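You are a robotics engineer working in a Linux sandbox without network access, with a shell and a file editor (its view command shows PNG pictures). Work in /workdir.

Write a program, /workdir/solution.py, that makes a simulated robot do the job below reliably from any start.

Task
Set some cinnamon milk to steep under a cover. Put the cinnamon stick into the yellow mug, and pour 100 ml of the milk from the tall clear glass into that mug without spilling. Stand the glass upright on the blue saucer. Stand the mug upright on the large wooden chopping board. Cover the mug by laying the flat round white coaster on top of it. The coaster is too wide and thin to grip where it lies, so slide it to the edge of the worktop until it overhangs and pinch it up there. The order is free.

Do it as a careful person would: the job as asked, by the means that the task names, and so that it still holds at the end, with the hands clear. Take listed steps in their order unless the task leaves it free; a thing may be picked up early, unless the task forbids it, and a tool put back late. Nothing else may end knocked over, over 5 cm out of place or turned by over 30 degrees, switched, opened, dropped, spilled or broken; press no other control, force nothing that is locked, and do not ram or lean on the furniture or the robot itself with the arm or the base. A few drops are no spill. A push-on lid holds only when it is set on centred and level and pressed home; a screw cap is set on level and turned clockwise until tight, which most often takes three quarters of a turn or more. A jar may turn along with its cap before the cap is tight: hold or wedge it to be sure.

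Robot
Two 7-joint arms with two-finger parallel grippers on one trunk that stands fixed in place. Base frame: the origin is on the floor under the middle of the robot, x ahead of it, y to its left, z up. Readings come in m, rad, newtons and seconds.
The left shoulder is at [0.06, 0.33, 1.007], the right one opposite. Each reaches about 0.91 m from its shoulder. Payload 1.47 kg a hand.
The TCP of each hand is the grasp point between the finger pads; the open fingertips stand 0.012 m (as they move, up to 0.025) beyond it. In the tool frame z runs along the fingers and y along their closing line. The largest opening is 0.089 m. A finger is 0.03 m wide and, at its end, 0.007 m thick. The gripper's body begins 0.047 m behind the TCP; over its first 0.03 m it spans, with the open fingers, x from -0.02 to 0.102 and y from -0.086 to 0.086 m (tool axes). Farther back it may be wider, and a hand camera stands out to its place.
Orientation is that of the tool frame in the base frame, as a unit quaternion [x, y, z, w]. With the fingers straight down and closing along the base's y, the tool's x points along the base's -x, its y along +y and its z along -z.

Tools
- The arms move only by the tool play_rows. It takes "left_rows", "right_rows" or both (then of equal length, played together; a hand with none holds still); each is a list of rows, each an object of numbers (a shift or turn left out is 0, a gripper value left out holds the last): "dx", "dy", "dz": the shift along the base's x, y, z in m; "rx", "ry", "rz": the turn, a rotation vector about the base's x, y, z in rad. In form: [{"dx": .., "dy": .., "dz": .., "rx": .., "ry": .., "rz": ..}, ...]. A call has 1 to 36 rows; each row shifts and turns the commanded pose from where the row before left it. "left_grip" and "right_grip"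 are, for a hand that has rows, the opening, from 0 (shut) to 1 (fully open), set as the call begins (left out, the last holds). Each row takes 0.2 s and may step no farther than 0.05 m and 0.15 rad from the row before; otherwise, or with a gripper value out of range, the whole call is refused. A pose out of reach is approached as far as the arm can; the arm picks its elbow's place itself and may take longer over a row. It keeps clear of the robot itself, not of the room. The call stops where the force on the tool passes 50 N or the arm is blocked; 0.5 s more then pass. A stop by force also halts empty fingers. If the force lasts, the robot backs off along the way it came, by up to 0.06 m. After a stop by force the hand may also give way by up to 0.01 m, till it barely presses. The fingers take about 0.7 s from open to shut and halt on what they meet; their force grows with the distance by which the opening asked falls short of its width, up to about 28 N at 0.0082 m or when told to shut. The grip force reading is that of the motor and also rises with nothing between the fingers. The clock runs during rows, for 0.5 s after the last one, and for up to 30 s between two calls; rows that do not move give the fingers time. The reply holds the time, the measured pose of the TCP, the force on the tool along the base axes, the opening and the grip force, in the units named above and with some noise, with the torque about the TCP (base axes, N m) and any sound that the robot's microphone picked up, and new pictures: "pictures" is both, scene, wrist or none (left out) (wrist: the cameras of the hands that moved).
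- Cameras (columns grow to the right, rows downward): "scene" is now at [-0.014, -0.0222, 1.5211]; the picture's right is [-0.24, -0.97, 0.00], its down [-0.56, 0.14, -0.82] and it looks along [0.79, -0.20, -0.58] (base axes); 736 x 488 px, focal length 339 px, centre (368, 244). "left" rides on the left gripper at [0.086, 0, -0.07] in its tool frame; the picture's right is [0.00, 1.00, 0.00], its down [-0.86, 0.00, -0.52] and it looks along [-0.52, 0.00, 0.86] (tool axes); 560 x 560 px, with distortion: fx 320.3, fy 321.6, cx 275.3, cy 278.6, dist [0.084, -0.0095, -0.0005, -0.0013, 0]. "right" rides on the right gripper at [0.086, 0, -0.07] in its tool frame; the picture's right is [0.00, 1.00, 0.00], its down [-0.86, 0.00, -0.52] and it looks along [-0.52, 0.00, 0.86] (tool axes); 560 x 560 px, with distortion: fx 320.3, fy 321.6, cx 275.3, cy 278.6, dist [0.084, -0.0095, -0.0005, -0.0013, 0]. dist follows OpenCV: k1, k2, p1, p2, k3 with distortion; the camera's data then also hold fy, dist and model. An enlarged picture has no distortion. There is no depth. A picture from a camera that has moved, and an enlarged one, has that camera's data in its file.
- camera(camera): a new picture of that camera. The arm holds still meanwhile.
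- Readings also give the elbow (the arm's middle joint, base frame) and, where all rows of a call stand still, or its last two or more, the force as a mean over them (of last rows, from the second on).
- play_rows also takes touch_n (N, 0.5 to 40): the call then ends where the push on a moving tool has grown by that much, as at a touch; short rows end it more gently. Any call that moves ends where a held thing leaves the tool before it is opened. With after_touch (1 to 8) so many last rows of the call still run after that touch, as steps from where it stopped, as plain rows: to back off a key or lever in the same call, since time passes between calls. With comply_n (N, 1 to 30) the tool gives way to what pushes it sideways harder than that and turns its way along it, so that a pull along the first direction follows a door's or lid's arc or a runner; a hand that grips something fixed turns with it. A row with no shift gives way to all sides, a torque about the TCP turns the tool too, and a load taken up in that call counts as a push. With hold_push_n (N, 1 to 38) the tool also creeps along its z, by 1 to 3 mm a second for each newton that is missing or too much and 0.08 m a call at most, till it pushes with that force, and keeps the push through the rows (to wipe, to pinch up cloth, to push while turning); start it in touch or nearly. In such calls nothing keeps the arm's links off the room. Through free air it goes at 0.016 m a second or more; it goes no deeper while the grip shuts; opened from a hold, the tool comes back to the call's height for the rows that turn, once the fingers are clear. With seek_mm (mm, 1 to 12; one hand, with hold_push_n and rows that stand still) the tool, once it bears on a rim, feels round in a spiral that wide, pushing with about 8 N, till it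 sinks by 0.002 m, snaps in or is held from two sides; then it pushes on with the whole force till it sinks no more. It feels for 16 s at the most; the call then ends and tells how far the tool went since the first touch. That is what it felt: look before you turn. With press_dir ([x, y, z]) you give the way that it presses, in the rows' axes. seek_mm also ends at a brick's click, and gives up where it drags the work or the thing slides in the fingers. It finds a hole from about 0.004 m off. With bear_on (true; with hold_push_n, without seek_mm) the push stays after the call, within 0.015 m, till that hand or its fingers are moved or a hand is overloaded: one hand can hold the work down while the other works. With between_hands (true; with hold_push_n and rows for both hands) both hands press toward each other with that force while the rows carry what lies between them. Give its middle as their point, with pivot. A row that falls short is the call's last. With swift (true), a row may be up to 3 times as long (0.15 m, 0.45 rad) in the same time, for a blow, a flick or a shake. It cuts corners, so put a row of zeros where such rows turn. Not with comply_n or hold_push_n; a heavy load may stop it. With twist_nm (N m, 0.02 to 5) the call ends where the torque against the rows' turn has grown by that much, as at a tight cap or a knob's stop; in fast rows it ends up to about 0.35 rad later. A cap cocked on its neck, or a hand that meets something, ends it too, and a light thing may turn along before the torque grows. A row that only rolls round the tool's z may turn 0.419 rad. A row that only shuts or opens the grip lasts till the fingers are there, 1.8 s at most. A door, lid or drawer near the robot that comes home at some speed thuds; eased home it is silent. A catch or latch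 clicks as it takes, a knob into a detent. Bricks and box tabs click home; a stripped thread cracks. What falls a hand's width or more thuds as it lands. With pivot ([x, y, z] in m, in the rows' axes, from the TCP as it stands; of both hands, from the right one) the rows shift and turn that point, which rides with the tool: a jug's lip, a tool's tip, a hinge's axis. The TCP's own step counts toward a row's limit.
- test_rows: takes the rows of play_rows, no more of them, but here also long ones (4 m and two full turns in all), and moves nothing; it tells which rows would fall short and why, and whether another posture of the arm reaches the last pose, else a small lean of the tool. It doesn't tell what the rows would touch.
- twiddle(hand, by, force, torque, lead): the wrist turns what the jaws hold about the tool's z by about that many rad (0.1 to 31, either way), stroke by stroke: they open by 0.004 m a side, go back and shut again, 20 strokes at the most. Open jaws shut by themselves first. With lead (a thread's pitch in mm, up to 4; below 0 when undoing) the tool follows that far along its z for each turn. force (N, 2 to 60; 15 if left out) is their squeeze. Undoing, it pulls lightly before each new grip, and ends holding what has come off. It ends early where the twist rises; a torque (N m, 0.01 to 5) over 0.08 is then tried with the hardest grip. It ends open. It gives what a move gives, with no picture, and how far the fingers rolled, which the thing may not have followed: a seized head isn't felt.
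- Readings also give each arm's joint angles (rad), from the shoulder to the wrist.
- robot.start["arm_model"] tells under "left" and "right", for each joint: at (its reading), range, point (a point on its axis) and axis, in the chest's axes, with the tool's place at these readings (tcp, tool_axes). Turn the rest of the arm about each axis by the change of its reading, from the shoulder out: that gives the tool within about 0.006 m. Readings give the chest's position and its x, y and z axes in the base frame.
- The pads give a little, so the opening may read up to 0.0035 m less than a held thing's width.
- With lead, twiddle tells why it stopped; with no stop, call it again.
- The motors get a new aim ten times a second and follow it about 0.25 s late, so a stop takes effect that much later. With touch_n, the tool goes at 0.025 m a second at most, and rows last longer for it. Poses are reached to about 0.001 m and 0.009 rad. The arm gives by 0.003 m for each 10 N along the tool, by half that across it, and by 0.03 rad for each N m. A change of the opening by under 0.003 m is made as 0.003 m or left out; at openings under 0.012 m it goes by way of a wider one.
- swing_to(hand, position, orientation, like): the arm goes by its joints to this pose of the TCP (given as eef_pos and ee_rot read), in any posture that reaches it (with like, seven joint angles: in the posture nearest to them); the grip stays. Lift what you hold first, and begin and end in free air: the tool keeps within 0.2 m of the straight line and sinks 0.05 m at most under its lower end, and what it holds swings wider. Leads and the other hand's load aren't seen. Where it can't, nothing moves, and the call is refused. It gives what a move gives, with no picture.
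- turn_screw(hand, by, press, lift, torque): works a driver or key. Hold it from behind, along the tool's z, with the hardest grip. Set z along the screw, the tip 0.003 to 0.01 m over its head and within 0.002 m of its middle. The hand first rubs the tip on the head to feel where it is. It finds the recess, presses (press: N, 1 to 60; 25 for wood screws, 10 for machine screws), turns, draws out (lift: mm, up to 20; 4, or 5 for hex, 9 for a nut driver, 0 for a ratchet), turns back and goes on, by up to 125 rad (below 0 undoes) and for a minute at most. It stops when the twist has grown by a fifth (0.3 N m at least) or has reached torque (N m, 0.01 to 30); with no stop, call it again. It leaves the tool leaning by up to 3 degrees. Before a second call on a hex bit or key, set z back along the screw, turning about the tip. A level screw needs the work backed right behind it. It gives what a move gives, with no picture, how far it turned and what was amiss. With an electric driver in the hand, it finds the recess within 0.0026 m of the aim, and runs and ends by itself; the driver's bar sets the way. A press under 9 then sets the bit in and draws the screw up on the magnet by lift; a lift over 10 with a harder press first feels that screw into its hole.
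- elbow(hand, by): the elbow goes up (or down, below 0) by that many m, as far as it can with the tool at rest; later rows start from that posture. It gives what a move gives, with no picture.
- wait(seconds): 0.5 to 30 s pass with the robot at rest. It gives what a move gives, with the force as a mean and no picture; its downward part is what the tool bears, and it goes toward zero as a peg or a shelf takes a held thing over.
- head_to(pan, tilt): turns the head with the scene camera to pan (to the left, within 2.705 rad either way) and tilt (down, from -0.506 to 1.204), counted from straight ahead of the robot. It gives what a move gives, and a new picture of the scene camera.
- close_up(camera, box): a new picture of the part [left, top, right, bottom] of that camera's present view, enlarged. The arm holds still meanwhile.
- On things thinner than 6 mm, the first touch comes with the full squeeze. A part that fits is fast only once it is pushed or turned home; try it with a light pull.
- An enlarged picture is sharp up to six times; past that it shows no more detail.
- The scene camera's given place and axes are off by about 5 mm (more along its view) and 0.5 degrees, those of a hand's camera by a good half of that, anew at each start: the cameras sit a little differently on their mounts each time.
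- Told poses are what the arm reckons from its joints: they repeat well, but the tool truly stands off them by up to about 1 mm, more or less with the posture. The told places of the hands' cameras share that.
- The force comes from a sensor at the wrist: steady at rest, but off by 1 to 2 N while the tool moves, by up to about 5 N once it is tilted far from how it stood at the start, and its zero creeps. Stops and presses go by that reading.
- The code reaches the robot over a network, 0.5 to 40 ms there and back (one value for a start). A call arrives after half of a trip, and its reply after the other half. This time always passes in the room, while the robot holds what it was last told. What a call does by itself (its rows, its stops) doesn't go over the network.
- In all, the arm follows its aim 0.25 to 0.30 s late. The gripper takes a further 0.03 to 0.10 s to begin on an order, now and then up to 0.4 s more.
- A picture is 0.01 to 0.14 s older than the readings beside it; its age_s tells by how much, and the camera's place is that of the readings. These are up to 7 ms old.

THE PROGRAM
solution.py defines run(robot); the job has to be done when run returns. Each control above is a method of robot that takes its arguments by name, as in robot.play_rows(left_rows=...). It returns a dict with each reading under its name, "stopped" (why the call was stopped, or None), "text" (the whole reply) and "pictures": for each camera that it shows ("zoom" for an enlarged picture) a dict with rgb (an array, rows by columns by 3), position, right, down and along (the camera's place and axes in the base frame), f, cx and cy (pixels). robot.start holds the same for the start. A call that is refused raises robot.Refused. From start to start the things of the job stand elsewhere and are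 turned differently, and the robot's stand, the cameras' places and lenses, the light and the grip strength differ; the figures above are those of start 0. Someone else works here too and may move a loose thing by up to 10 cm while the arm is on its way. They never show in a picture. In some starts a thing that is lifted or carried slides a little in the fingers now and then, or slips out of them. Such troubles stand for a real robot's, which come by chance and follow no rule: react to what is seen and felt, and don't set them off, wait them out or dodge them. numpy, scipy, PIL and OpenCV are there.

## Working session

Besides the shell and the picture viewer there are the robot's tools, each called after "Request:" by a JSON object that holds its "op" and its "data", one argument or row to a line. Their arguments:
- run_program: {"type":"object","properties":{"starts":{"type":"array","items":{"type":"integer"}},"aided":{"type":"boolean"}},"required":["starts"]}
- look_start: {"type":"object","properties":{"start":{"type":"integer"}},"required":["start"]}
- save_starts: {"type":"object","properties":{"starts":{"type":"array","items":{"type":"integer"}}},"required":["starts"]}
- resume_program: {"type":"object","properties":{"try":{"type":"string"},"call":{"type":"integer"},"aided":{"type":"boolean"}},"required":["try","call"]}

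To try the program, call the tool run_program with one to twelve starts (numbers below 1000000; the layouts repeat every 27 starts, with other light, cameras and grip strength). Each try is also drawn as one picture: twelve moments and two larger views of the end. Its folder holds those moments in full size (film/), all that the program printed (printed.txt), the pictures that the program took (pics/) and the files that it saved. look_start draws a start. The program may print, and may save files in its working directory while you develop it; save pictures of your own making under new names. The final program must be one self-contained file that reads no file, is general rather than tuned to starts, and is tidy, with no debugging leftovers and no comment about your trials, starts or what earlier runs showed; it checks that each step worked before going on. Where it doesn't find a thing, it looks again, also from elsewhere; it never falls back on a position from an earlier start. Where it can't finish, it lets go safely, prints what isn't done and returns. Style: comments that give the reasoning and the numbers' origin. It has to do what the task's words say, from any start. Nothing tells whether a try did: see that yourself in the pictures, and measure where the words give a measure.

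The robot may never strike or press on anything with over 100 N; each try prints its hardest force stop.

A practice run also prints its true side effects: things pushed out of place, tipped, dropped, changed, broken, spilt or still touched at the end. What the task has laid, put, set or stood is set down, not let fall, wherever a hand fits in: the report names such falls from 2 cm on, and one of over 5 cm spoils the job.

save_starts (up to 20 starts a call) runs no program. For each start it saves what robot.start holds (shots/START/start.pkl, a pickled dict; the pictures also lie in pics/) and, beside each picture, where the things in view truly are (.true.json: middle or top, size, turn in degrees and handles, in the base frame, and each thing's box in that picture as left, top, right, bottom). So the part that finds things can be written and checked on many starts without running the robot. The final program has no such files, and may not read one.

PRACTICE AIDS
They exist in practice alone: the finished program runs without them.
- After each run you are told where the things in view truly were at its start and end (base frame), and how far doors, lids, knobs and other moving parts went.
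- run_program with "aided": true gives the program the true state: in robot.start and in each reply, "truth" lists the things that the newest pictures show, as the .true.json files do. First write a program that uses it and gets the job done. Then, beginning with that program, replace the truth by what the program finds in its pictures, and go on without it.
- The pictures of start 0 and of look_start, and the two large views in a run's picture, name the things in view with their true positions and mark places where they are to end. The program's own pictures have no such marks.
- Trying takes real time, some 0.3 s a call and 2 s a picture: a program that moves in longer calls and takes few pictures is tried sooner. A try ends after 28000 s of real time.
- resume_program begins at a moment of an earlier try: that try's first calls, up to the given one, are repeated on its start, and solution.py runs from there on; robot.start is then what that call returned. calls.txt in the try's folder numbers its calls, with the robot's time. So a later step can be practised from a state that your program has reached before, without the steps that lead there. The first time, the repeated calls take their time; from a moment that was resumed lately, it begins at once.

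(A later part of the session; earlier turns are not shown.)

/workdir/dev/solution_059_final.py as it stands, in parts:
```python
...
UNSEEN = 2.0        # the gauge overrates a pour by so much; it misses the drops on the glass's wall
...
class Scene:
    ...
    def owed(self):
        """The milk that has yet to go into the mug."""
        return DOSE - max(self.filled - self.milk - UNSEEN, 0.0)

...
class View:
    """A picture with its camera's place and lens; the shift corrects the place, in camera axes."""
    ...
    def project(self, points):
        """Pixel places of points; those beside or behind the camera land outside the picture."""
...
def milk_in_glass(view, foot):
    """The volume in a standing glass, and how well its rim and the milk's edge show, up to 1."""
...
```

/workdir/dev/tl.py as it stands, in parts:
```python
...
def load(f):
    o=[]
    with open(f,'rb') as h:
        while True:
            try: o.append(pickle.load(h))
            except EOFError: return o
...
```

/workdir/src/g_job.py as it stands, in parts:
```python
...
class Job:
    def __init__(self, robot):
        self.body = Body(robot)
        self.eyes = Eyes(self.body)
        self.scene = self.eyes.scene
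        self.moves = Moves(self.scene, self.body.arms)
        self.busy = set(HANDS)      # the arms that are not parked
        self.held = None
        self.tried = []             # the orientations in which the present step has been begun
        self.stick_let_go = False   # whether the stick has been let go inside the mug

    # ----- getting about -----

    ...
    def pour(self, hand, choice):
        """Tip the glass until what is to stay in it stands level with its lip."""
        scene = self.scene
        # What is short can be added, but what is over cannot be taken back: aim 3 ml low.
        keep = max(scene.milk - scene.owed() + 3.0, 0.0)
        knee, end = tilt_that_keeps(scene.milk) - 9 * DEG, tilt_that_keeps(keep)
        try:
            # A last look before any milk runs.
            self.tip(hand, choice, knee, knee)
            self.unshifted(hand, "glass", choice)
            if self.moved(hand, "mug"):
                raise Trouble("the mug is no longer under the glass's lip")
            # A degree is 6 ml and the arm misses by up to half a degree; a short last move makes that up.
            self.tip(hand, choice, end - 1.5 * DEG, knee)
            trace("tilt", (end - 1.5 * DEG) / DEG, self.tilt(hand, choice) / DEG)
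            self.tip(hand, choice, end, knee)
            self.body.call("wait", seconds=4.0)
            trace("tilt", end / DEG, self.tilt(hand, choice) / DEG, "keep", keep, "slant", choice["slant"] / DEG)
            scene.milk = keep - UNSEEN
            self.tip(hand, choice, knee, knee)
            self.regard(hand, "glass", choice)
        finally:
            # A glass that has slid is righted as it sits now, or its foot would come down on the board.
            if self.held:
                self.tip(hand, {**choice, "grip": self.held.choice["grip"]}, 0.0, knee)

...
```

```bash
cd /workdir; sed -n 288,306p src/g_job.py; sed -n 60,110p src/d_moves.py; sed -n 225,278p src/e4_eyes.py; cat src/a_head.py; ls -d */ | tail -20
```

```text
    def tilt(self, hand, choice):
        return np.arccos(min(1.0, (self.body.pose(hand)[1] @ choice["grip"].frame)[2, 2]))

    def tip(self, hand, choice, end, knee=MOST_TILT):
        """Turn the glass about its lip: 12 degrees a second, but 3.5 beyond a knee, where milk runs."""
        start = self.tilt(hand, choice)
        tilts = np.r_[np.arange(0.0, knee, 2.5 * DEG), np.arange(knee, MOST_TILT, 0.7 * DEG)]
        tilts = tilts[(tilts > min(start, end)) & (tilts < max(start, end))]
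        # Going back is done twice as fast, which cuts the stream off cleanly.
        tilts = np.r_[tilts if end > start else tilts[::-2], end]
        self.body.move(hand, [self.moves.tipped(choice, tilt) for tilt in tilts], CAREFUL, eased=False)

    def pour(self, hand, choice):
        """Tip the glass until what is to stay in it stands level with its lip."""
        scene = self.scene
        # What is short can be added, but what is over cannot be taken back: aim 3 ml low.
        keep = max(scene.milk - scene.owed() + 3.0, 0.0)
        knee, end = tilt_that_keeps(scene.milk) - 9 * DEG, tilt_that_keeps(keep)
        try:
    return Grip((foot - place) @ frame, frame.T @ axes, shape)


def slip(before, after):
    """How far a held thing has slid and turned between two grips."""
    return np.linalg.norm([after.foot - before.foot, turn_between(before.frame, after.frame)], axis=1)


def carrying(grip, foot, axes, width, touch=()):
    """The leg that brings a held thing to a foot and axes."""
    frame = axes @ grip.frame.T
    load = spheres(grip.outline[:, :3] @ grip.frame.T + grip.foot, grip.outline[:, 3])
    return Leg(foot - frame @ grip.foot, frame, width, load, touch)


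class Scene:
    """What is known of the worktop and the things on it."""

    def __init__(self, facing, edge):
        self.facing, self.edge = facing, edge       # the front edge: its inward bearing and distance
        self.inward, self.leftward = heading(facing), heading(facing + np.pi / 2)
        self.middle = 0.0           # where along that edge the worktop's middle is, to about 0.05
        self.things = {}
        self.missing = set()        # things that were searched for in vain; they stay as obstacles
        self.spiced = False         # whether the stick is in the mug
        self.filled = None          # the milk that the glass held at first
        self.milk = None            # and what it holds now

    def knows(self, *names):
        return all(name in self.things and name not in self.missing for name in names)

    def spice(self):
        self.spiced = True
        self.things.pop("stick", None)

    def owed(self):
        """The milk that has yet to go into the mug."""
        return DOSE - max(self.filled - self.milk - UNSEEN, 0.0)

    def poured(self):
        """A pour is true to about 4 ml, so 5 ml short is not topped up; an empty glass gives no more."""
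        return self.filled is not None and (self.owed() < 5 or self.milk < 10)

    def covered(self):
        return "coaster" in self.things and self.things["coaster"].foot[2] > TOP + MUG_HEIGHT / 2

    def depth(self, point):
        """How far a point lies behind the front edge."""
        return float(np.dot(point, self.inward)) - self.edge

    def spot(self, along, depth):
            hull = np.vstack([ring, ring + np.outer(np.broadcast_to(heights, 16), UP)])
            return near.silhouette(hull @ grip.frame.T + grip.foot)

        if name == "mug":
            view.clear *= 1 - behind(MUG_RADIUS, MUG_HEIGHT)
        elif name == "glass":
            # The milk stays level as the glass tips; 0.008 allows for 20 ml more than is reckoned.
            up = (self.body.pose(hand)[1] @ grip.frame)[2]
            levels = level_of(self.scene.milk) + 0.008 - circle(GLASS_BORE[0], 0.0, 16) @ up / up[2]
            view.clear *= 1 - behind(GLASS_BORE[1], np.clip(levels, 0.0, GLASS_HEIGHT))
            view.clear *= 1 - 0.3 * behind(GLASS_RADIUS + 0.001, GLASS_HEIGHT)

    def look_at(self, hand, name, held=None):
        """Look for a thing near its place, with the head if the hand's camera does not show it.

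        Returns by how much its place has changed, or None if neither camera shows it. "held" is
        the name of what the hand holds and the grip on it.
        """
        scene, finder = self.scene, PAST_HELD.get((held and held[0], name), FINDERS[name])
        view, near = self.hand_views(hand)
        if held:
            self.hide_held(view, near, hand, *held)
        elif name == "coaster" and view.axes[2, 2] > -0.5:
            finder = GRAZED_COASTER
        sighting = self.sight_near(view, name, finder)
        if not sighting:
            foot, reach = scene.things[name].foot, 0.36 if name == "board" else 0.19
            _, enlarged = self.head_views(Patch(foot, 0.0, (reach, reach), 0.01))
            self.balance("scene", [enlarged])
            sighting = self.sight_near(enlarged, name)
        change = sighting and self.adopt(name, sighting)
        if name == "coaster":
            self.refine_edge(view, scene.things[name].foot)
        if not held:
            self.take_in(view, [other for other in FINDERS if other != name and other in scene.things])
            if name == "mug" and stick_shows_in(view, scene.things["mug"].foot):
                scene.spice()
        return change

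    def gauge(self, hand):
        """Measure the milk in the glass that stands before a hand. Returns whether it showed."""
        scene = self.scene
        volume, match = milk_in_glass(self.hand_views(hand)[0], scene.things["glass"].foot)
        trace("gauge", volume, match)
        # The milk's edge matches by 0.55 or more, other lines in the glass by 0.45 at most.
        if match > 0.48:
            scene.filled, scene.milk = scene.filled or volume, volume
        return match > 0.48

    def seat(self, hand, name, grip):
        """How a held vessel sits in the fingers, or None if its rim does not show."""
        seated, share = seat_in_fingers(self.hand_views(hand)[1], name, grip)
        trace("  seat", name, share, (seated.foot - grip.foot) @ grip.frame, turn_between(grip.frame, seated.frame)[1] / DEG)
        return seated if share > 0.3 else None
"""Cinnamon milk, set to steep under a cover.

The mug goes onto the board first, while it is empty. Then the stick goes in, 100 ml of milk are
poured, the glass is stood on the saucer, and the coaster is slid to the edge, pinched and laid on.

The head camera finds the things to about a centimetre, a hand camera again just before each is
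used. Moves are chosen by a search over grips and arm postures against a model of the worktop.
Lengths are in m, angles in rad, volumes in ml, and places in the base frame.
"""
from collections import namedtuple
from functools import partial

import cv2
import numpy as np
from scipy.optimize import least_squares
from scipy.spatial.transform import Rotation

DEG = np.pi / 180
UP = np.array([0.0, 0.0, 1.0])
HANDS = ("left", "right")
DOSE = 100.0
UNSEEN = 2.0        # the gauge overrates a pour by so much; it misses the drops on the glass's wall

# The sizes of the kitchen's things: their known outer sizes, and details from enlarged pictures.
TOP, TOP_THICKNESS, TOP_WIDTH = 0.91, 0.028, 1.18       # the worktop
TOP_TINT = np.array([1.0, 0.965, 0.92])                 # its colour: a slightly warm white
BOARD_SIZE, BOARD_HEIGHT = (0.45, 0.32), 0.018
MUG_HEIGHT, MUG_RADIUS, MUG_INNER, MUG_FLOOR = 0.092, 0.041, 0.0355, 0.006
HANDLE_REACH, HANDLE_LOW, HANDLE_HIGH = 0.076, 0.012, 0.081
HANDLE_LINE = ((0.050, 0.074), (0.060, 0.074), (0.068, 0.068), (0.070, 0.056), (0.069, 0.044),
               (0.065, 0.033), (0.058, 0.025), (0.049, 0.020))     # its middle, as (reach, height)
GLASS_HEIGHT, GLASS_FOOT_RADIUS, GLASS_RADIUS = 0.140, 0.027, 0.032
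GLASS_FLOOR, GLASS_BORE = 0.010, (0.025, 0.030)    # inner radius at the floor and at the rim
GLASS_SOLE, GLASS_LIP = 0.0255, 0.0285          # radii of the lines that its foot and rim show
SAUCER_RADIUS, SAUCER_HEIGHT, SAUCER_WELL = 0.065, 0.018, 0.005
COASTER_RADIUS, COASTER_HEIGHT = 0.066, 0.007
STICK_LENGTH, STICK_WIDTH, STICK_HEIGHT = 0.080, 0.012, 0.010

HEAD = np.array([0.0, 0.0, 1.51])               # about where the head's camera is
OPEN = 0.089                                    # the jaws' widest opening


class Trouble(Exception):
    """A step did not go as planned; it may be tried again after a fresh look."""


class NoWay(Trouble):
    """Neither arm can begin a step as things stand; nothing has been moved."""


dev/
pics/
runs/
shots/
src/
start0/
v/
```

```bash
cd /workdir; ls runs | tail -30; for d in runs/059_*; do echo "== $d"; cat $d/printed.txt; done; cat dev/t80.py | head -60
```

```text
057_start1048
057_start1049
057_start1050
057_start1051
057_start1052
057_start1054
057_start1055
057_start1057
057_start1058
057_start1059
058_start1048
058_start1049
058_start1050
058_start1051
058_start1054
058_start1055
058_start1056
058_start1057
059_start1060
059_start1061
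059_start1062
059_start1063
059_start1064
059_start1065
059_start1066
059_start1067
059_start1068
059_start1069
059_start1070
059_start1071
== runs/059_start1060
Done: 98 ml of milk steep under the coaster.
== runs/059_start1061
Done: 98 ml of milk steep under the coaster.
== runs/059_start1062
Done: 99 ml of milk steep under the coaster.
== runs/059_start1063
Trouble: the jaws shut to 0.000 m, which is not the stick.
Done: 96 ml of milk steep under the coaster.
== runs/059_start1064
Done: 100 ml of milk steep under the coaster.
== runs/059_start1065
Done: 96 ml of milk steep under the coaster.
== runs/059_start1066
Done: 102 ml of milk steep under the coaster.
== runs/059_start1067
Done: 100 ml of milk steep under the coaster.
== runs/059_start1068
Trouble: the right arm has no clear way on from where it is.
Done: 101 ml of milk steep under the coaster.
== runs/059_start1069
Done: 103 ml of milk steep under the coaster.
== runs/059_start1070
Trouble: the glass has slid in the fingers.
Trouble: the glass has slid in the fingers.
Done: 99 ml of milk steep under the coaster.
== runs/059_start1071
Done: 97 ml of milk steep under the coaster.
import sys,cv2,numpy as np,glob,os
# usage: t80.py cols run:idx ...  (idx = index into sorted hand pictures list, or name)
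ims=[]
for a in sys.argv[2:]:
    r,n=a.split(':'); r=r.replace('_','_start')
    f=glob.glob(f'/workdir/runs/{r}/pics/{n}*.png')[0]
    im=cv2.imread(f); im=cv2.resize(im,(400,int(400*im.shape[0]/im.shape[1])))
    c=np.zeros((400,400,3),np.uint8); c[:min(400,im.shape[0])]=im[:400]
    cv2.putText(c,r[9:]+' '+os.path.basename(f),(5,18),0,0.55,(0,0,255),2); ims.append(c)
k=int(sys.argv[1]); 
while len(ims)%k: ims.append(np.zeros((400,400,3),np.uint8))
cv2.imwrite('/workdir/v/a.png',np.vstack([np.hstack(ims[i:i+k]) for i in range(0,len(ims),k)]))
```

```bash
cd /workdir; cat build.py; python build.py dev; grep -n "def trace" -A8 solution.py; grep -n "def tilt_that_keeps" -B2 -A22 solution.py; grep -n "def level_of" -A10 solution.py
```

```text
import sys,re
mode=sys.argv[1]
R=lambda f:open('/workdir/'+f).read()
parts=[R('src/'+f) for f in('a_head.py','b_geometry.py','c_plan.py','d_moves.py')]
if mode=='aided': parts+=[R('dev/aided_eyes.py')]
else: parts+=[R('src/'+f) for f in('e1_view.py','e2_find.py','e3_fit.py','e4_eyes.py')]
parts+=[R('src/f_body.py'),R('src/g_job.py')]
s=parts[0].rstrip("\n")+"\n\n\n"+'\n\n\n'.join(p.strip('\n') for p in parts[1:])+'\n'
if mode=='final':
    s=''.join(l for l in s.splitlines(True) if not re.match(r'\s*trace\(',l))
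else:
    s+='''

np.set_printoptions(precision=4,suppress=True,linewidth=170)
def trace(*a):
    t=" ".join(map(str,[round(float(x),4) if isinstance(x,float) else x for x in a]))
    open("trace.txt","a").write(t+"\\n")
'''
    if mode=='dev': s+=R('dev/logger.py')
    for f in sys.argv[2:]: s+=R(f)
open('/workdir/solution.py','w').write(s)
compile(s,'solution','exec'); print(len(s.splitlines()),'lines')
2489 lines
2462:def trace(*a):
2463-    t=" ".join(map(str,[round(float(x),4) if isinstance(x,float) else x for x in a]))
2464-    open("trace.txt","a").write(t+"\n")
2465-
2466-
2467-# ---- development only: log every picture with the program's state, and the truth if aided
2468-import pickle, traceback, time as _time
2469-NAMES={'board':'large chopping board','mug':'yellow mug','glass':'tall glass','saucer':'saucer','coaster':'coaster','stick':'cinnamon stick'}
2470-_call=Body.call; _job=[]
1464-
1465-
1466:def tilt_that_keeps(volume):
1467-    """Milk stops running while it still stands a little over the lip; the gauge gives by how much."""
1468-    tilts = np.linspace(MOST_TILT, 0.0, 177)
1469-    level = np.interp(volume, [volume_kept(tilt) for tilt in tilts], tilts)
1470-    return float(min(level + np.interp(volume, (30, 80), (0.5, 1.1)) * DEG, MOST_TILT))
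1471-
1472-
1473-def milk_in_glass(view, foot):
1474-    """The volume in a standing glass, and how well its rim and the milk's edge show, up to 1."""
1475-    # The rim gives the glass's place as this very picture has it, whatever the camera's error.
1476-    rim = circle(GLASS_BORE[1] - 0.0005, GLASS_HEIGHT, 80)
1477-    foot, share = snap(view, -view.rgb.mean(-1), lambda trial: trial + rim, foot, 20)
1478-    # The surface's far and near thirds; its sides run along the wall's outline at any level.
1479-    angles = bearing(foot - view.position) + np.array([[0.0], [np.pi]]) + np.linspace(-60, 60, 50) * DEG
1480-    arcs = np.stack([np.cos(angles), np.sin(angles), 0 * angles], -1)
1481-    levels = np.arange(GLASS_FLOOR, GLASS_HEIGHT - 0.015, 0.0002)
1482-    z = levels[:, None, None, None]
1483-    level, match = best_line(view, foot + bore(z) * arcs + z * UP, levels)
1484-    return volume_under(level, 0.0), min(share, match)
1485-
1486-
1487-# ---------------------------------------------------------------------------------------------
1488-# Looking
1456:def level_of(volume):
1457-    levels = np.linspace(GLASS_FLOOR, GLASS_HEIGHT, 27)
1458-    return float(np.interp(volume, [volume_under(level, 0.0) for level in levels], levels))
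1459-
1460-
1461-def volume_kept(tilt):
1462-    """What stays in the tipped glass, level with its lip."""
1463-    return volume_under(GLASS_HEIGHT - GLASS_BORE[1] * np.tan(tilt), tilt)
1464-
1465-
1466-def tilt_that_keeps(volume):
```

Request:
{"op": "run_program", "data": {
  "starts": [1065,1070,1060]
}}

```text
start 1065: the program ran to its end; ended at 639 s after 314 calls; force stops 0; side effects: none; picture: runs/060_start1065/film.png
truly, at the start (base frame, m): cinnamon stick middle [0.521, 0.458, 0.915], turned 104.0 degrees; yellow mug middle [0.763, 0.338, 0.956], turned 45.0 degrees; tall glass middle [0.465, 0.608, 0.98], turned 101.0 degrees; saucer middle [0.327, 0.476, 0.919], turned -159.0 degrees; large chopping board top [0.919, 0.092, 0.928], turned 45.0 degrees; coaster middle [0.639, 0.168, 0.913], turned 33.0 degrees
truly, at the end (base frame, m): cinnamon stick middle [0.823, 0.046, 0.974], turned -109.0 degrees; yellow mug middle [0.824, 0.076, 0.974], turned 45.0 degrees; tall glass middle [0.327, 0.476, 0.986], turned 47.0 degrees; saucer middle [0.327, 0.476, 0.919], turned -159.0 degrees; coaster middle [0.807, 0.064, 1.024], turned -12.0 degrees
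truly, parts that move: island top drawer slides from 0 (shut) to 430 (open) mm: 0 at the start, 0 to 0 on the way, 0 at the end; island cupboard door turns from 0 (shut) to 105 (open) degrees: 0 at the start, 0 to 0 on the way, 0 at the end
Trouble: the glass has slid in the fingers.
Trouble: the glass has slid in the fingers.
Done: 101 ml of milk steep under the coaster.

start 1070: the program ran to its end; ended at 526 s after 255 calls; force stops 0; side effects: none; picture: runs/060_start1070/film.png
truly, at the start (base frame, m): cinnamon stick middle [0.55, 0.416, 0.915], turned 147.0 degrees; yellow mug middle [0.763, 0.338, 0.956], turned 45.0 degrees; tall glass middle [0.521, 0.665, 0.98], turned 120.0 degrees; saucer middle [0.39, 0.377, 0.919], turned -46.0 degrees; large chopping board top [0.919, 0.092, 0.928], turned 45.0 degrees; coaster middle [0.596, 0.21, 0.913], turned -73.0 degrees
truly, at the end (base frame, m): cinnamon stick middle [0.823, 0.049, 0.974], turned -166.0 degrees; yellow mug middle [0.834, 0.06, 0.974], turned 1.0 degrees; tall glass middle [0.39, 0.377, 0.986], turned 71.0 degrees; saucer middle [0.39, 0.377, 0.919], turned -46.0 degrees; coaster middle [0.815, 0.062, 1.024], turned -118.0 degrees
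truly, parts that move: island top drawer slides from 0 (shut) to 430 (open) mm: 0 at the start, 0 to 0 on the way, 0 at the end; island cupboard door turns from 0 (shut) to 105 (open) degrees: 0 at the start, 0 to 0 on the way, 0 at the end
Trouble: the glass has slid in the fingers.
Done: 98 ml of milk steep under the coaster.

start 1060: the program ran to its end; ended at 353 s after 171 calls; force stops 0; side effects: none; picture: runs/060_start1060/film.png
truly, at the start (base frame, m): cinnamon stick middle [0.503, 0.344, 0.915], turned -55.0 degrees; yellow mug middle [0.779, 0.2, 0.956], turned 0.0 degrees; tall glass middle [0.737, 0.464, 0.98], turned 88.0 degrees; saucer middle [0.58, 0.502, 0.919], turned 3.0 degrees; large chopping board top [0.715, -0.085, 0.928], turned 0.0 degrees; coaster middle [0.554, 0.184, 0.913], turned 144.0 degrees
truly, at the end (base frame, m): yellow mug middle [0.633, -0.042, 0.974], turned -19.0 degrees; tall glass middle [0.582, 0.499, 0.986], turned 49.0 degrees; saucer middle [0.58, 0.502, 0.919], turned 3.0 degrees; coaster middle [0.614, -0.036, 1.024], turned 132.0 degrees
truly, parts that move: island top drawer slides from 0 (shut) to 430 (open) mm: 0 at the start, 0 to 0 on the way, 0 at the end; island cupboard door turns from 0 (shut) to 105 (open) degrees: 0 at the start, 0 to 0 on the way, 0 at the end
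Done: 96 ml of milk steep under the coaster.
```

```bash
cd /workdir; cp dev/solution_059_final.py solution.py; for d in runs/060_*; do echo "== $d"; grep -E "^(gauge|tilt|STEP|TROUBLE)" $d/trace.txt | cut -c1-130; done
```

```text
== runs/060_start1060
STEP mug_to_board 49.4
STEP stick_to_mug 99.0
STEP pour_milk 140.5
gauge 142.0506 0.7375
tilt 77.7318 77.9125
tilt 79.2318 79.0996 keep 45.0506 slant -28.0
gauge 44.5487 0.7238
STEP slide_coaster 252.0
STEP cover_mug 278.4
== runs/060_start1065
STEP mug_to_board 42.0
STEP stick_to_mug 92.4
STEP pour_milk 128.7
gauge 163.6176 0.6362
TROUBLE Trouble('the glass has slid in the fingers') 182.1 
gauge 161.2805 0.4828
STEP pour_milk 236.6
gauge 162.7506 0.5309
tilt 75.1351 75.1704
tilt 76.6351 76.5942 keep 65.7506 slant -45.0
gauge 96.1995 0.7728
STEP pour_milk 331.6
gauge 96.751 0.7478
TROUBLE Trouble('the glass has slid in the fingers') 393.8 
gauge 94.3234 0.5281
STEP pour_milk 447.3
gauge 99.1636 0.5384
tilt 75.2713 75.2225
tilt 76.7713 76.8366 keep 64.6176 slant -45.0
gauge 60.329 0.7286
STEP slide_coaster 537.5
STEP cover_mug 566.3
== runs/060_start1070
STEP mug_to_board 41.7
STEP stick_to_mug 90.3
STEP pour_milk 127.8
gauge 133.2265 0.7092
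TROUBLE Trouble('the glass has slid in the fingers') 156.5 
gauge 130.7067 0.5758
STEP pour_milk 199.1
gauge 133.2819 0.7302
tilt 78.9268 78.4923
tilt 80.4268 80.5007 keep 36.2819 slant -45.0
gauge 42.5155 0.72
STEP pour_milk 319.7
gauge 41.3582 0.7284
tilt 79.2185 79.1681
tilt 80.7185 80.7298 keep 34.2265 slant -45.0
gauge 33.3993 0.719
STEP slide_coaster 427.9
STEP cover_mug 456.9
```

```bash
cd /workdir; for s in 1060 1065 1070; do echo "== $s"; grep -n -B1 " wait" runs/059_start$s/calls.txt | cut -c1-120; done; head -3 runs/059_start1065/calls.txt
```

```text
== 1060
92-92 196.0 s play_rows
93:93 200.6 s wait
--
99-99 225.7 s play_rows
100:100 227.3 s wait
--
136-136 304.7 s play_rows
137:137 309.2 s wait
--
143-143 333.6 s play_rows
144:144 335.1 s wait
--
179-179 408.1 s play_rows
180:180 412.6 s wait
--
186-186 437.5 s play_rows
187:187 439.0 s wait
== 1065
94-94 199.2 s play_rows
95:95 203.7 s wait
--
102-102 234.4 s play_rows
103:103 235.9 s wait
--
141-141 316.6 s play_rows
142:142 321.1 s wait
--
149-149 351.1 s play_rows
150:150 352.6 s wait
--
186-186 431.2 s play_rows
187:187 435.8 s wait
--
194-194 465.7 s play_rows
195:195 467.2 s wait
--
231-231 544.1 s play_rows
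232:232 548.6 s wait
--
239-239 578.8 s play_rows
240:240 580.3 s wait
--
276-276 657.3 s play_rows
277:277 661.8 s wait
--
284-284 691.4 s play_rows
285:285 692.9 s wait
== 1070
95-95 200.0 s play_rows
96:96 204.5 s wait
--
103-103 232.3 s play_rows
104:104 233.8 s wait
--
188-188 385.0 s play_rows
189:189 389.5 s wait
--
196-196 416.3 s play_rows
197:197 417.8 s wait
--
276-276 566.9 s play_rows
277:277 568.4 s wait
--
312-312 642.6 s play_rows
313:313 647.1 s wait
--
320-320 674.2 s play_rows
321:321 675.7 s wait
--
356-356 750.2 s play_rows
357:357 754.7 s wait
--
364-364 781.6 s play_rows
365:365 783.1 s wait
--
400-400 857.1 s play_rows
401:401 861.6 s wait
--
408-408 888.6 s play_rows
409:409 890.1 s wait
1 1.9 s swing_to
2 3.8 s swing_to
3 6.2 s swing_to
```

```bash
cd /workdir; sed -n 1,121p src/e1_view.py; sed -n 1,75p src/e4_eyes.py; ls runs/059_start1065/pics | head -20; cat runs/059_start1065/pics/$(ls runs/059_start1065/pics | grep json | sed -n 30p)
```

```text
# ---------------------------------------------------------------------------------------------
# Pictures
# ---------------------------------------------------------------------------------------------

class View:
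    """A picture with its camera's place and lens; the shift corrects the place, in camera axes."""

    def __init__(self, picture, shift=(0.0, 0.0, 0.0)):
        self.rgb = picture["rgb"].astype(np.float32)
        self.axes = np.array([picture["right"], picture["down"], picture["along"]], float)
        self.position = np.array(picture["position"], float) + shift @ self.axes
        self.focal = np.array([picture["f"], picture.get("fy", picture["f"])], float)
        self.centre = np.array([picture["cx"], picture["cy"]], float)
        self.distortion = picture.get("dist", (0.0,) * 5)
        self.clear = np.pad(np.ones(np.subtract(self.rgb.shape[:2], 6), np.float32), 3)
        self.error = 0.006, 0.01        # of the camera's place and axes, as told for the head's

    def balance(self, gains):
        """Take a colour cast out. Glare is white under any cast, so it is left as it is."""
        self.rgb *= gains + (1 - gains) * ramp(self.rgb.min(-1, keepdims=True), 215, 255)

    def project(self, points):
        """Pixel places of points; those beside or behind the camera land outside the picture."""
        local = (points - self.position) @ self.axes.T
        x, y = np.moveaxis(np.clip(local[..., :2] / np.maximum(local[..., 2:], 1e-6), -1.7, 1.7), -1, 0)
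        k1, k2, p1, p2, k3 = self.distortion
        r = x * x + y * y
        gain = 1 + r * (k1 + r * (k2 + r * k3))
        return self.centre + self.focal * np.stack([x * gain + 2 * p1 * x * y + p2 * (r + 2 * x * x),
                                                    y * gain + 2 * p2 * x * y + p1 * (r + 2 * y * y)], -1)

    def sample(self, image, pixels):
        """Values of an image at a one- or two-dimensional array of pixel places."""
        # The camera's data count from the picture's corner, OpenCV from the first pixel's middle.
        places = (pixels - 0.5).astype(np.float32).reshape(-1, pixels.shape[-2], 2)
        values = cv2.remap(image, places, None, cv2.INTER_LINEAR, borderMode=cv2.BORDER_REPLICATE)
        return values.reshape(pixels.shape[:-1] + image.shape[2:])

    def shows(self, pixels):
        return self.sample(self.clear, pixels) > 0.5

    def silhouette(self, points):
        """The pixels that a convex body with these points would cover."""
        hull = cv2.convexHull(np.round(self.project(points)).astype(np.int32))
        return cv2.fillConvexPoly(np.zeros_like(self.clear), hull, 1.0)

    def hide(self, balls):
        """Leave out of account whatever is seen behind these spheres."""
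        for ball in balls:
            way = ball[:3] - self.position
            if way @ self.axes[2] > ball[3]:
                across = np.linalg.svd(way[None])[2][[1, 2, 0]]
                self.clear *= 1 - self.silhouette(ball[:3] + circle(ball[3], 0.0, 12) @ across)


class Patch:
    """A level grid of points, onto which pictures are laid as if seen from straight above."""

    def __init__(self, middle, yaw, half_sizes, cell):
        self.middle, self.yaw, self.cell = at_height(middle, 0.0), yaw, cell
        along, across = (np.arange(-int(half / cell), int(half / cell) + 1) * cell for half in half_sizes)
        self.points = (self.middle + along[:, None, None] * heading(yaw)
                       + across[None, :, None] * heading(yaw + np.pi / 2))

    def seen_in(self, view, z):
        """The picture on this grid at a height, and which cells the picture covers."""
        pixels = view.project(self.points + UP * z)
        # Where a cell spans several pixels, they are averaged first.
        span = self.cell * view.focal[0] / np.linalg.norm(self.middle + UP * z - view.position)
        return view.sample(blurred(view.rgb, max(0.5, 0.4 * span)), pixels), view.shows(pixels)


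def blurred(image, sigma):
    return cv2.GaussianBlur(image, (0, 0), sigma)


def ramp(values, low, high):
    return np.clip((values - low) / (high - low), 0, 1)


# Colours are compared as logarithms of ratios, which the light's strength does not change.
# The 12 added to each keeps the grain of dark parts from counting as colour.

def lightness(rgb):
    return np.log(rgb.mean(-1) + 12)


def yellowness(rgb):
    """Up to 0.1 for the worktop, about 0.2 for the board, and 0.3 to 1.5 for the mug."""
    return np.maximum(np.log((np.minimum(rgb[..., 0], rgb[..., 1]) + 12) / (rgb[..., 2] + 12)), 0)


def redness(rgb):
    """Red over green: within 0.25 of zero for the mug, more for the stick."""
    return np.log((rgb[..., 0] + 12) / (rgb[..., 1] + 12))


def warmth(rgb):
    """Up to 0.18 for the worktop, 0.2 to 0.45 for the board, about 1 for the stick, -1 for the saucer."""
    return np.log((rgb[..., 0] + 12) / (rgb[..., 2] + 12))


def is_light(rgb):
    """Half as bright as the worktop or more; the worktop is the brightest tenth of any picture."""
    grey = rgb.mean(-1)
    return grey > 0.5 * max(np.percentile(grey, 90), 150)


def is_brown(rgb):
    """Red over green over blue, unlike the mug (red equals green) and crimson (blue over green)."""
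    return (redness(rgb) > 0.25) & (yellowness(rgb) > 0.2)


def edges(channel, covered, faintest):
    """Slopes down and across an image, scaled so that any edge well above the grain has length one."""
    slopes = np.stack(np.gradient(blurred(channel, 0.8)), -1) * covered[..., None]
    squares = (slopes ** 2).sum(-1)
    grain = max(faintest, 2 * np.sqrt(np.median(squares[covered]))) if covered.any() else faintest
    return (slopes / np.sqrt(squares + grain ** 2)[..., None]).astype(np.float32)


# ---------------------------------------------------------------------------------------------
# Looking
# ---------------------------------------------------------------------------------------------

# "doubt" is how far off the place that was seen may be.
Sighting = namedtuple("Sighting", "thing score doubt")


class Eyes:
    """Takes pictures and keeps the scene up to date with them."""

    def __init__(self, body):
        self.body, self.mounts, self.doubts = body, {}, {}
        self.shifts = {hand: (0.0, np.zeros(3)) for hand in HANDS}     # best fit so far, its shift
        self.gains = {camera: (0, np.ones(3)) for camera in (*HANDS, "scene")}     # likewise
        pictures = body.readings["pictures"]
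        for hand in HANDS:
            place, frame = body.pose(hand)
            self.mounts[hand] = {axis: pictures[hand][axis] @ frame for axis in ("right", "down", "along")}
            self.mounts[hand]["position"] = (pictures[hand]["position"] - place) @ frame
        self.scene = self.find_worktop(pictures["scene"])

    def find_worktop(self, picture):
        """The head sees the worktop's white front face, so the outline is that face's lower edge."""
        for pan in (0.0, 0.7, -0.7, None):
            facing, edge, length = front_edge(View(picture), TOP - TOP_THICKNESS,
                                              Patch((0.5, 0.0), 0.0, (0.5, 0.9), 0.005),
                                              np.arange(-70, 71) * DEG)
            trace("edge", facing / DEG, edge, length)
            if length > 0.3:
                return Scene(facing, edge)
            if pan is not None:
                picture = self.body.call("head_to", pan=pan, tilt=0.8)["pictures"]["scene"]
        raise Trouble("the worktop's edge is not to be seen")

    # ----- taking pictures -----

    def calibrated(self, hand):
        return self.shifts[hand][0] > 0.5

    def balance(self, camera, views):
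        """Take a camera's colour cast out of its views, going by the one that showed most worktop yet."""
        scene = self.scene
        patch = Patch(scene.spot(scene.middle, 0.2), scene.facing, (0.18, TOP_WIDTH / 2), 0.02)
        found = [colour_gains(view, patch, ~scene.on_board(patch.points, -0.02)) for view in views]
        self.gains[camera] = max(self.gains[camera], *found, key=lambda pair: pair[0])
        for view in views:
            view.balance(self.gains[camera][1])

    def hand_views(self, hand):
        """A new picture of a hand's camera, as views in the base's frame and in the tool's."""
        picture, width = self.body.picture(hand), self.body.width(hand)
        mounted = {**picture, **self.mounts[hand]}
        # The camera's told place strays from the tool's by 0.003, and it is the tool that has to
        # meet the things, so the camera is placed by its mount on the tool.
        place, frame = self.body.pose(hand)
        picture = {**picture, **{key: frame @ vector for key, vector in self.mounts[hand].items()}}
        picture["position"] += place
        if width > OPEN - 0.002 and self.shifts[hand][0] < 0.7:
            shift, fit = camera_shift(View(mounted))
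            trace("shift", hand, shift, fit)
            if fit > max(self.shifts[hand][0], 0.4):
                self.shifts[hand] = fit, shift
        view, near = View(picture, self.shifts[hand][1]), View(mounted, self.shifts[hand][1])
        # The gripper's white body, which begins 0.047 behind the TCP, fills the bottom of the picture.
        near.clear[int(near.project(np.array([0.03, 0.0, -0.045]))[1]):] = 0
        view.clear = near.clear.copy()
        for side in (-1, 1):
            view.clear *= 1 - near.silhouette(np.array(
                [(x, side * (width / 2 + out), fingertip(width) + z) for x in (-0.017, 0.017)
                 for out, z in ((0.0, 0.001), (0.008, 0.001), (0.0, -0.07), (0.035, -0.07))]))
        view.error = (0.001 if self.calibrated(hand) else 0.005), 0.006
        self.balance(hand, [view])
        near.rgb = view.rgb
        return view, near
000_left.json
000_left.png
000_right.json
000_right.png
000_scene.json
000_scene.png
007_scene.json
007_scene.png
008_zoom.json
008_zoom.png
009_scene.json
009_scene.png
010_zoom.json
010_zoom.png
011_scene.json
011_scene.png
012_zoom.json
012_zoom.png
013_scene.json
013_scene.png
{"position": [0.4353, 0.6142, 1.0937], "right": [-0.1849, -0.9828, -0.0004], "down": [-0.8242, 0.1552, -0.5446], "along": [0.5353, -0.1003, -0.8387], "f": 320.3, "cx": 275.3, "cy": 278.6, "fy": 321.6, "dist": [0.084, -0.0095, -0.0005, -0.0013, 0], "model": "radial", "age_s": 0.022}
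```

```bash
cd /workdir; cat > dev/t120.py <<'E'
# replay the gauge on a run's hand pictures: t120.py RUN_START x0 y0 xs ys
import sys,glob,json,numpy as np,cv2,importlib.util
sp=importlib.util.spec_from_file_location('S','/workdir/dev/solution_059_final.py'); S=importlib.util.module_from_spec(sp); sp.loader.exec_module(S)
run=sys.argv[1]; x0,y0,xs,ys=map(float,sys.argv[2:6])
for f in sorted(glob.glob(f'/workdir/runs/{run}/pics/*_left.json')+glob.glob(f'/workdir/runs/{run}/pics/*_right.json')):
    d=json.load(open(f)); d['rgb']=cv2.imread(f[:-4]+'png')[...,::-1]
    v=S.View(d)
    for nm,foot in (('start',np.array([x0,y0,0.91])),('saucer',np.array([xs,ys,0.916]))):
        px=v.project((foot+S.UP*0.1)[None])[0]
        if np.linalg.norm(v.position-foot)<0.35 and 100<px[0]<460 and 0<px[1]<500:
            try: vol,m=S.milk_in_glass(v,foot)
            except Exception as e: continue
            if m>0.45: print(f[-14:],nm,round(vol,1),round(m,2))
E
export OMP_NUM_THREADS=1
echo 1065; python dev/t120.py 059_start1065 0.465 0.608 0.327 0.476; echo 1070; python dev/t120.py 059_start1070 0.521 0.665 0.39 0.377; echo 1060; python dev/t120.py 059_start1060 0.737 0.464 0.58 0.502
```

```text
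1065
/092_left.json start 164.5 0.64
/093_left.json start 164.4 0.63
/099_left.json start 170.8 0.49
/101_left.json start 168.2 0.6
/139_left.json saucer 89.5 0.78
/140_left.json saucer 89.3 0.78
/147_left.json saucer 89.2 0.75
/148_left.json saucer 89.1 0.75
/154_left.json saucer 91.4 0.46
/190_left.json saucer 80.5 0.72
/191_left.json saucer 80.5 0.74
/198_left.json saucer 80.3 0.73
/199_left.json saucer 80.1 0.72
/240_left.json saucer 72.5 0.78
/241_left.json saucer 72.7 0.78
/248_left.json saucer 72.3 0.77
/249_left.json saucer 72.0 0.75
/289_left.json saucer 71.2 0.68
/290_left.json saucer 71.5 0.68
/296_left.json saucer 59.5 0.54
/297_left.json saucer 60.2 0.55
/337_left.json saucer 67.8 0.75
/338_left.json saucer 67.9 0.77
1070
/092_left.json start 131.9 0.75
/093_left.json start 132.1 0.75
/137_left.json saucer 40.3 0.75
/138_left.json saucer 40.4 0.73
/145_left.json saucer 40.0 0.74
/146_left.json saucer 39.9 0.72
/152_left.json saucer 45.4 0.54
/239_left.json saucer 35.7 0.75
/240_left.json saucer 35.8 0.75
/246_left.json saucer 35.8 0.71
/247_left.json saucer 35.7 0.71
/253_left.json saucer 41.8 0.49
/323_left.json saucer 35.9 0.74
/324_left.json saucer 35.9 0.74
/330_left.json saucer 35.5 0.72
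/331_left.json saucer 35.7 0.72
/337_left.json saucer 41.7 0.56
/370_left.json saucer 35.4 0.75
/371_left.json saucer 35.4 0.75
/378_left.json saucer 35.1 0.71
/379_left.json saucer 35.1 0.71
/384_left.json saucer 41.3 0.53
/417_left.json saucer 35.5 0.73
/418_left.json saucer 35.4 0.75
/424_left.json saucer 35.0 0.73
/425_left.json saucer 35.2 0.74
/431_left.json saucer 41.0 0.56
/463_left.json saucer 31.4 0.78
/464_left.json saucer 31.3 0.77
1060
/091_left.json start 142.5 0.74
/092_left.json start 142.4 0.74
/134_left.json saucer 49.4 0.7
/135_left.json saucer 49.4 0.72
/143_left.json saucer 49.0 0.79
/144_left.json saucer 49.3 0.79
/184_left.json saucer 46.8 0.7
/185_left.json saucer 46.7 0.7
/192_left.json saucer 46.5 0.8
/193_left.json saucer 46.4 0.8
/231_left.json saucer 43.4 0.7
/232_left.json saucer 43.0 0.7
```

```bash
cd /workdir; cp -r src dev/src_059 2>/dev/null; python - <<'E'
p='src/g_job.py'; s=open(p).read()
s=s.replace("""        self.stick_let_go = False   # whether the stick has been let go inside the mug
""","""        self.stick_let_go = False   # whether the stick has been let go inside the mug
        self.pours = 0              # how often milk has been poured
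""")
s=s.replace("""        # What is short can be added, but what is over cannot be taken back: aim 3 ml low.
        keep = max(scene.milk - scene.owed() + 3.0, 0.0)
""","""        # What is short can be added, but what is over cannot be taken back: aim 3 ml low at first.
        # A tilt that has fallen short would do so again, so each further pour aims less low.
        keep = max(scene.milk - scene.owed() + max(3.0 - 1.5 * self.pours, 0.0), 0.0)
""")
s=s.replace("""            scene.milk = keep - UNSEEN
""","""            scene.milk, self.pours = keep - UNSEEN, self.pours + 1
""")
open(p,'w').write(s)
E
python build.py final; diff solution.py dev/solution_059_final.py; cp solution.py dev/solution_061_final.py; awk 'length>108' solution.py | wc -l; python -m pyflakes solution.py 2>&1 | head
```

```text
2437 lines
1885d1884
<         self.pours = 0              # how often milk has been poured
2162,2164c2161,2162
<         # What is short can be added, but what is over cannot be taken back: aim 3 ml low at first.
<         # A tilt that has fallen short would do so again, so each further pour aims less low.
<         keep = max(scene.milk - scene.owed() + max(3.0 - 1.5 * self.pours, 0.0), 0.0)
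---
>         # What is short can be added, but what is over cannot be taken back: aim 3 ml low.
>         keep = max(scene.milk - scene.owed() + 3.0, 0.0)
2176c2174
<             scene.milk, self.pours = keep - UNSEEN, self.pours + 1
---
>             scene.milk = keep - UNSEEN
0
python3.13: No module named pyflakes
```

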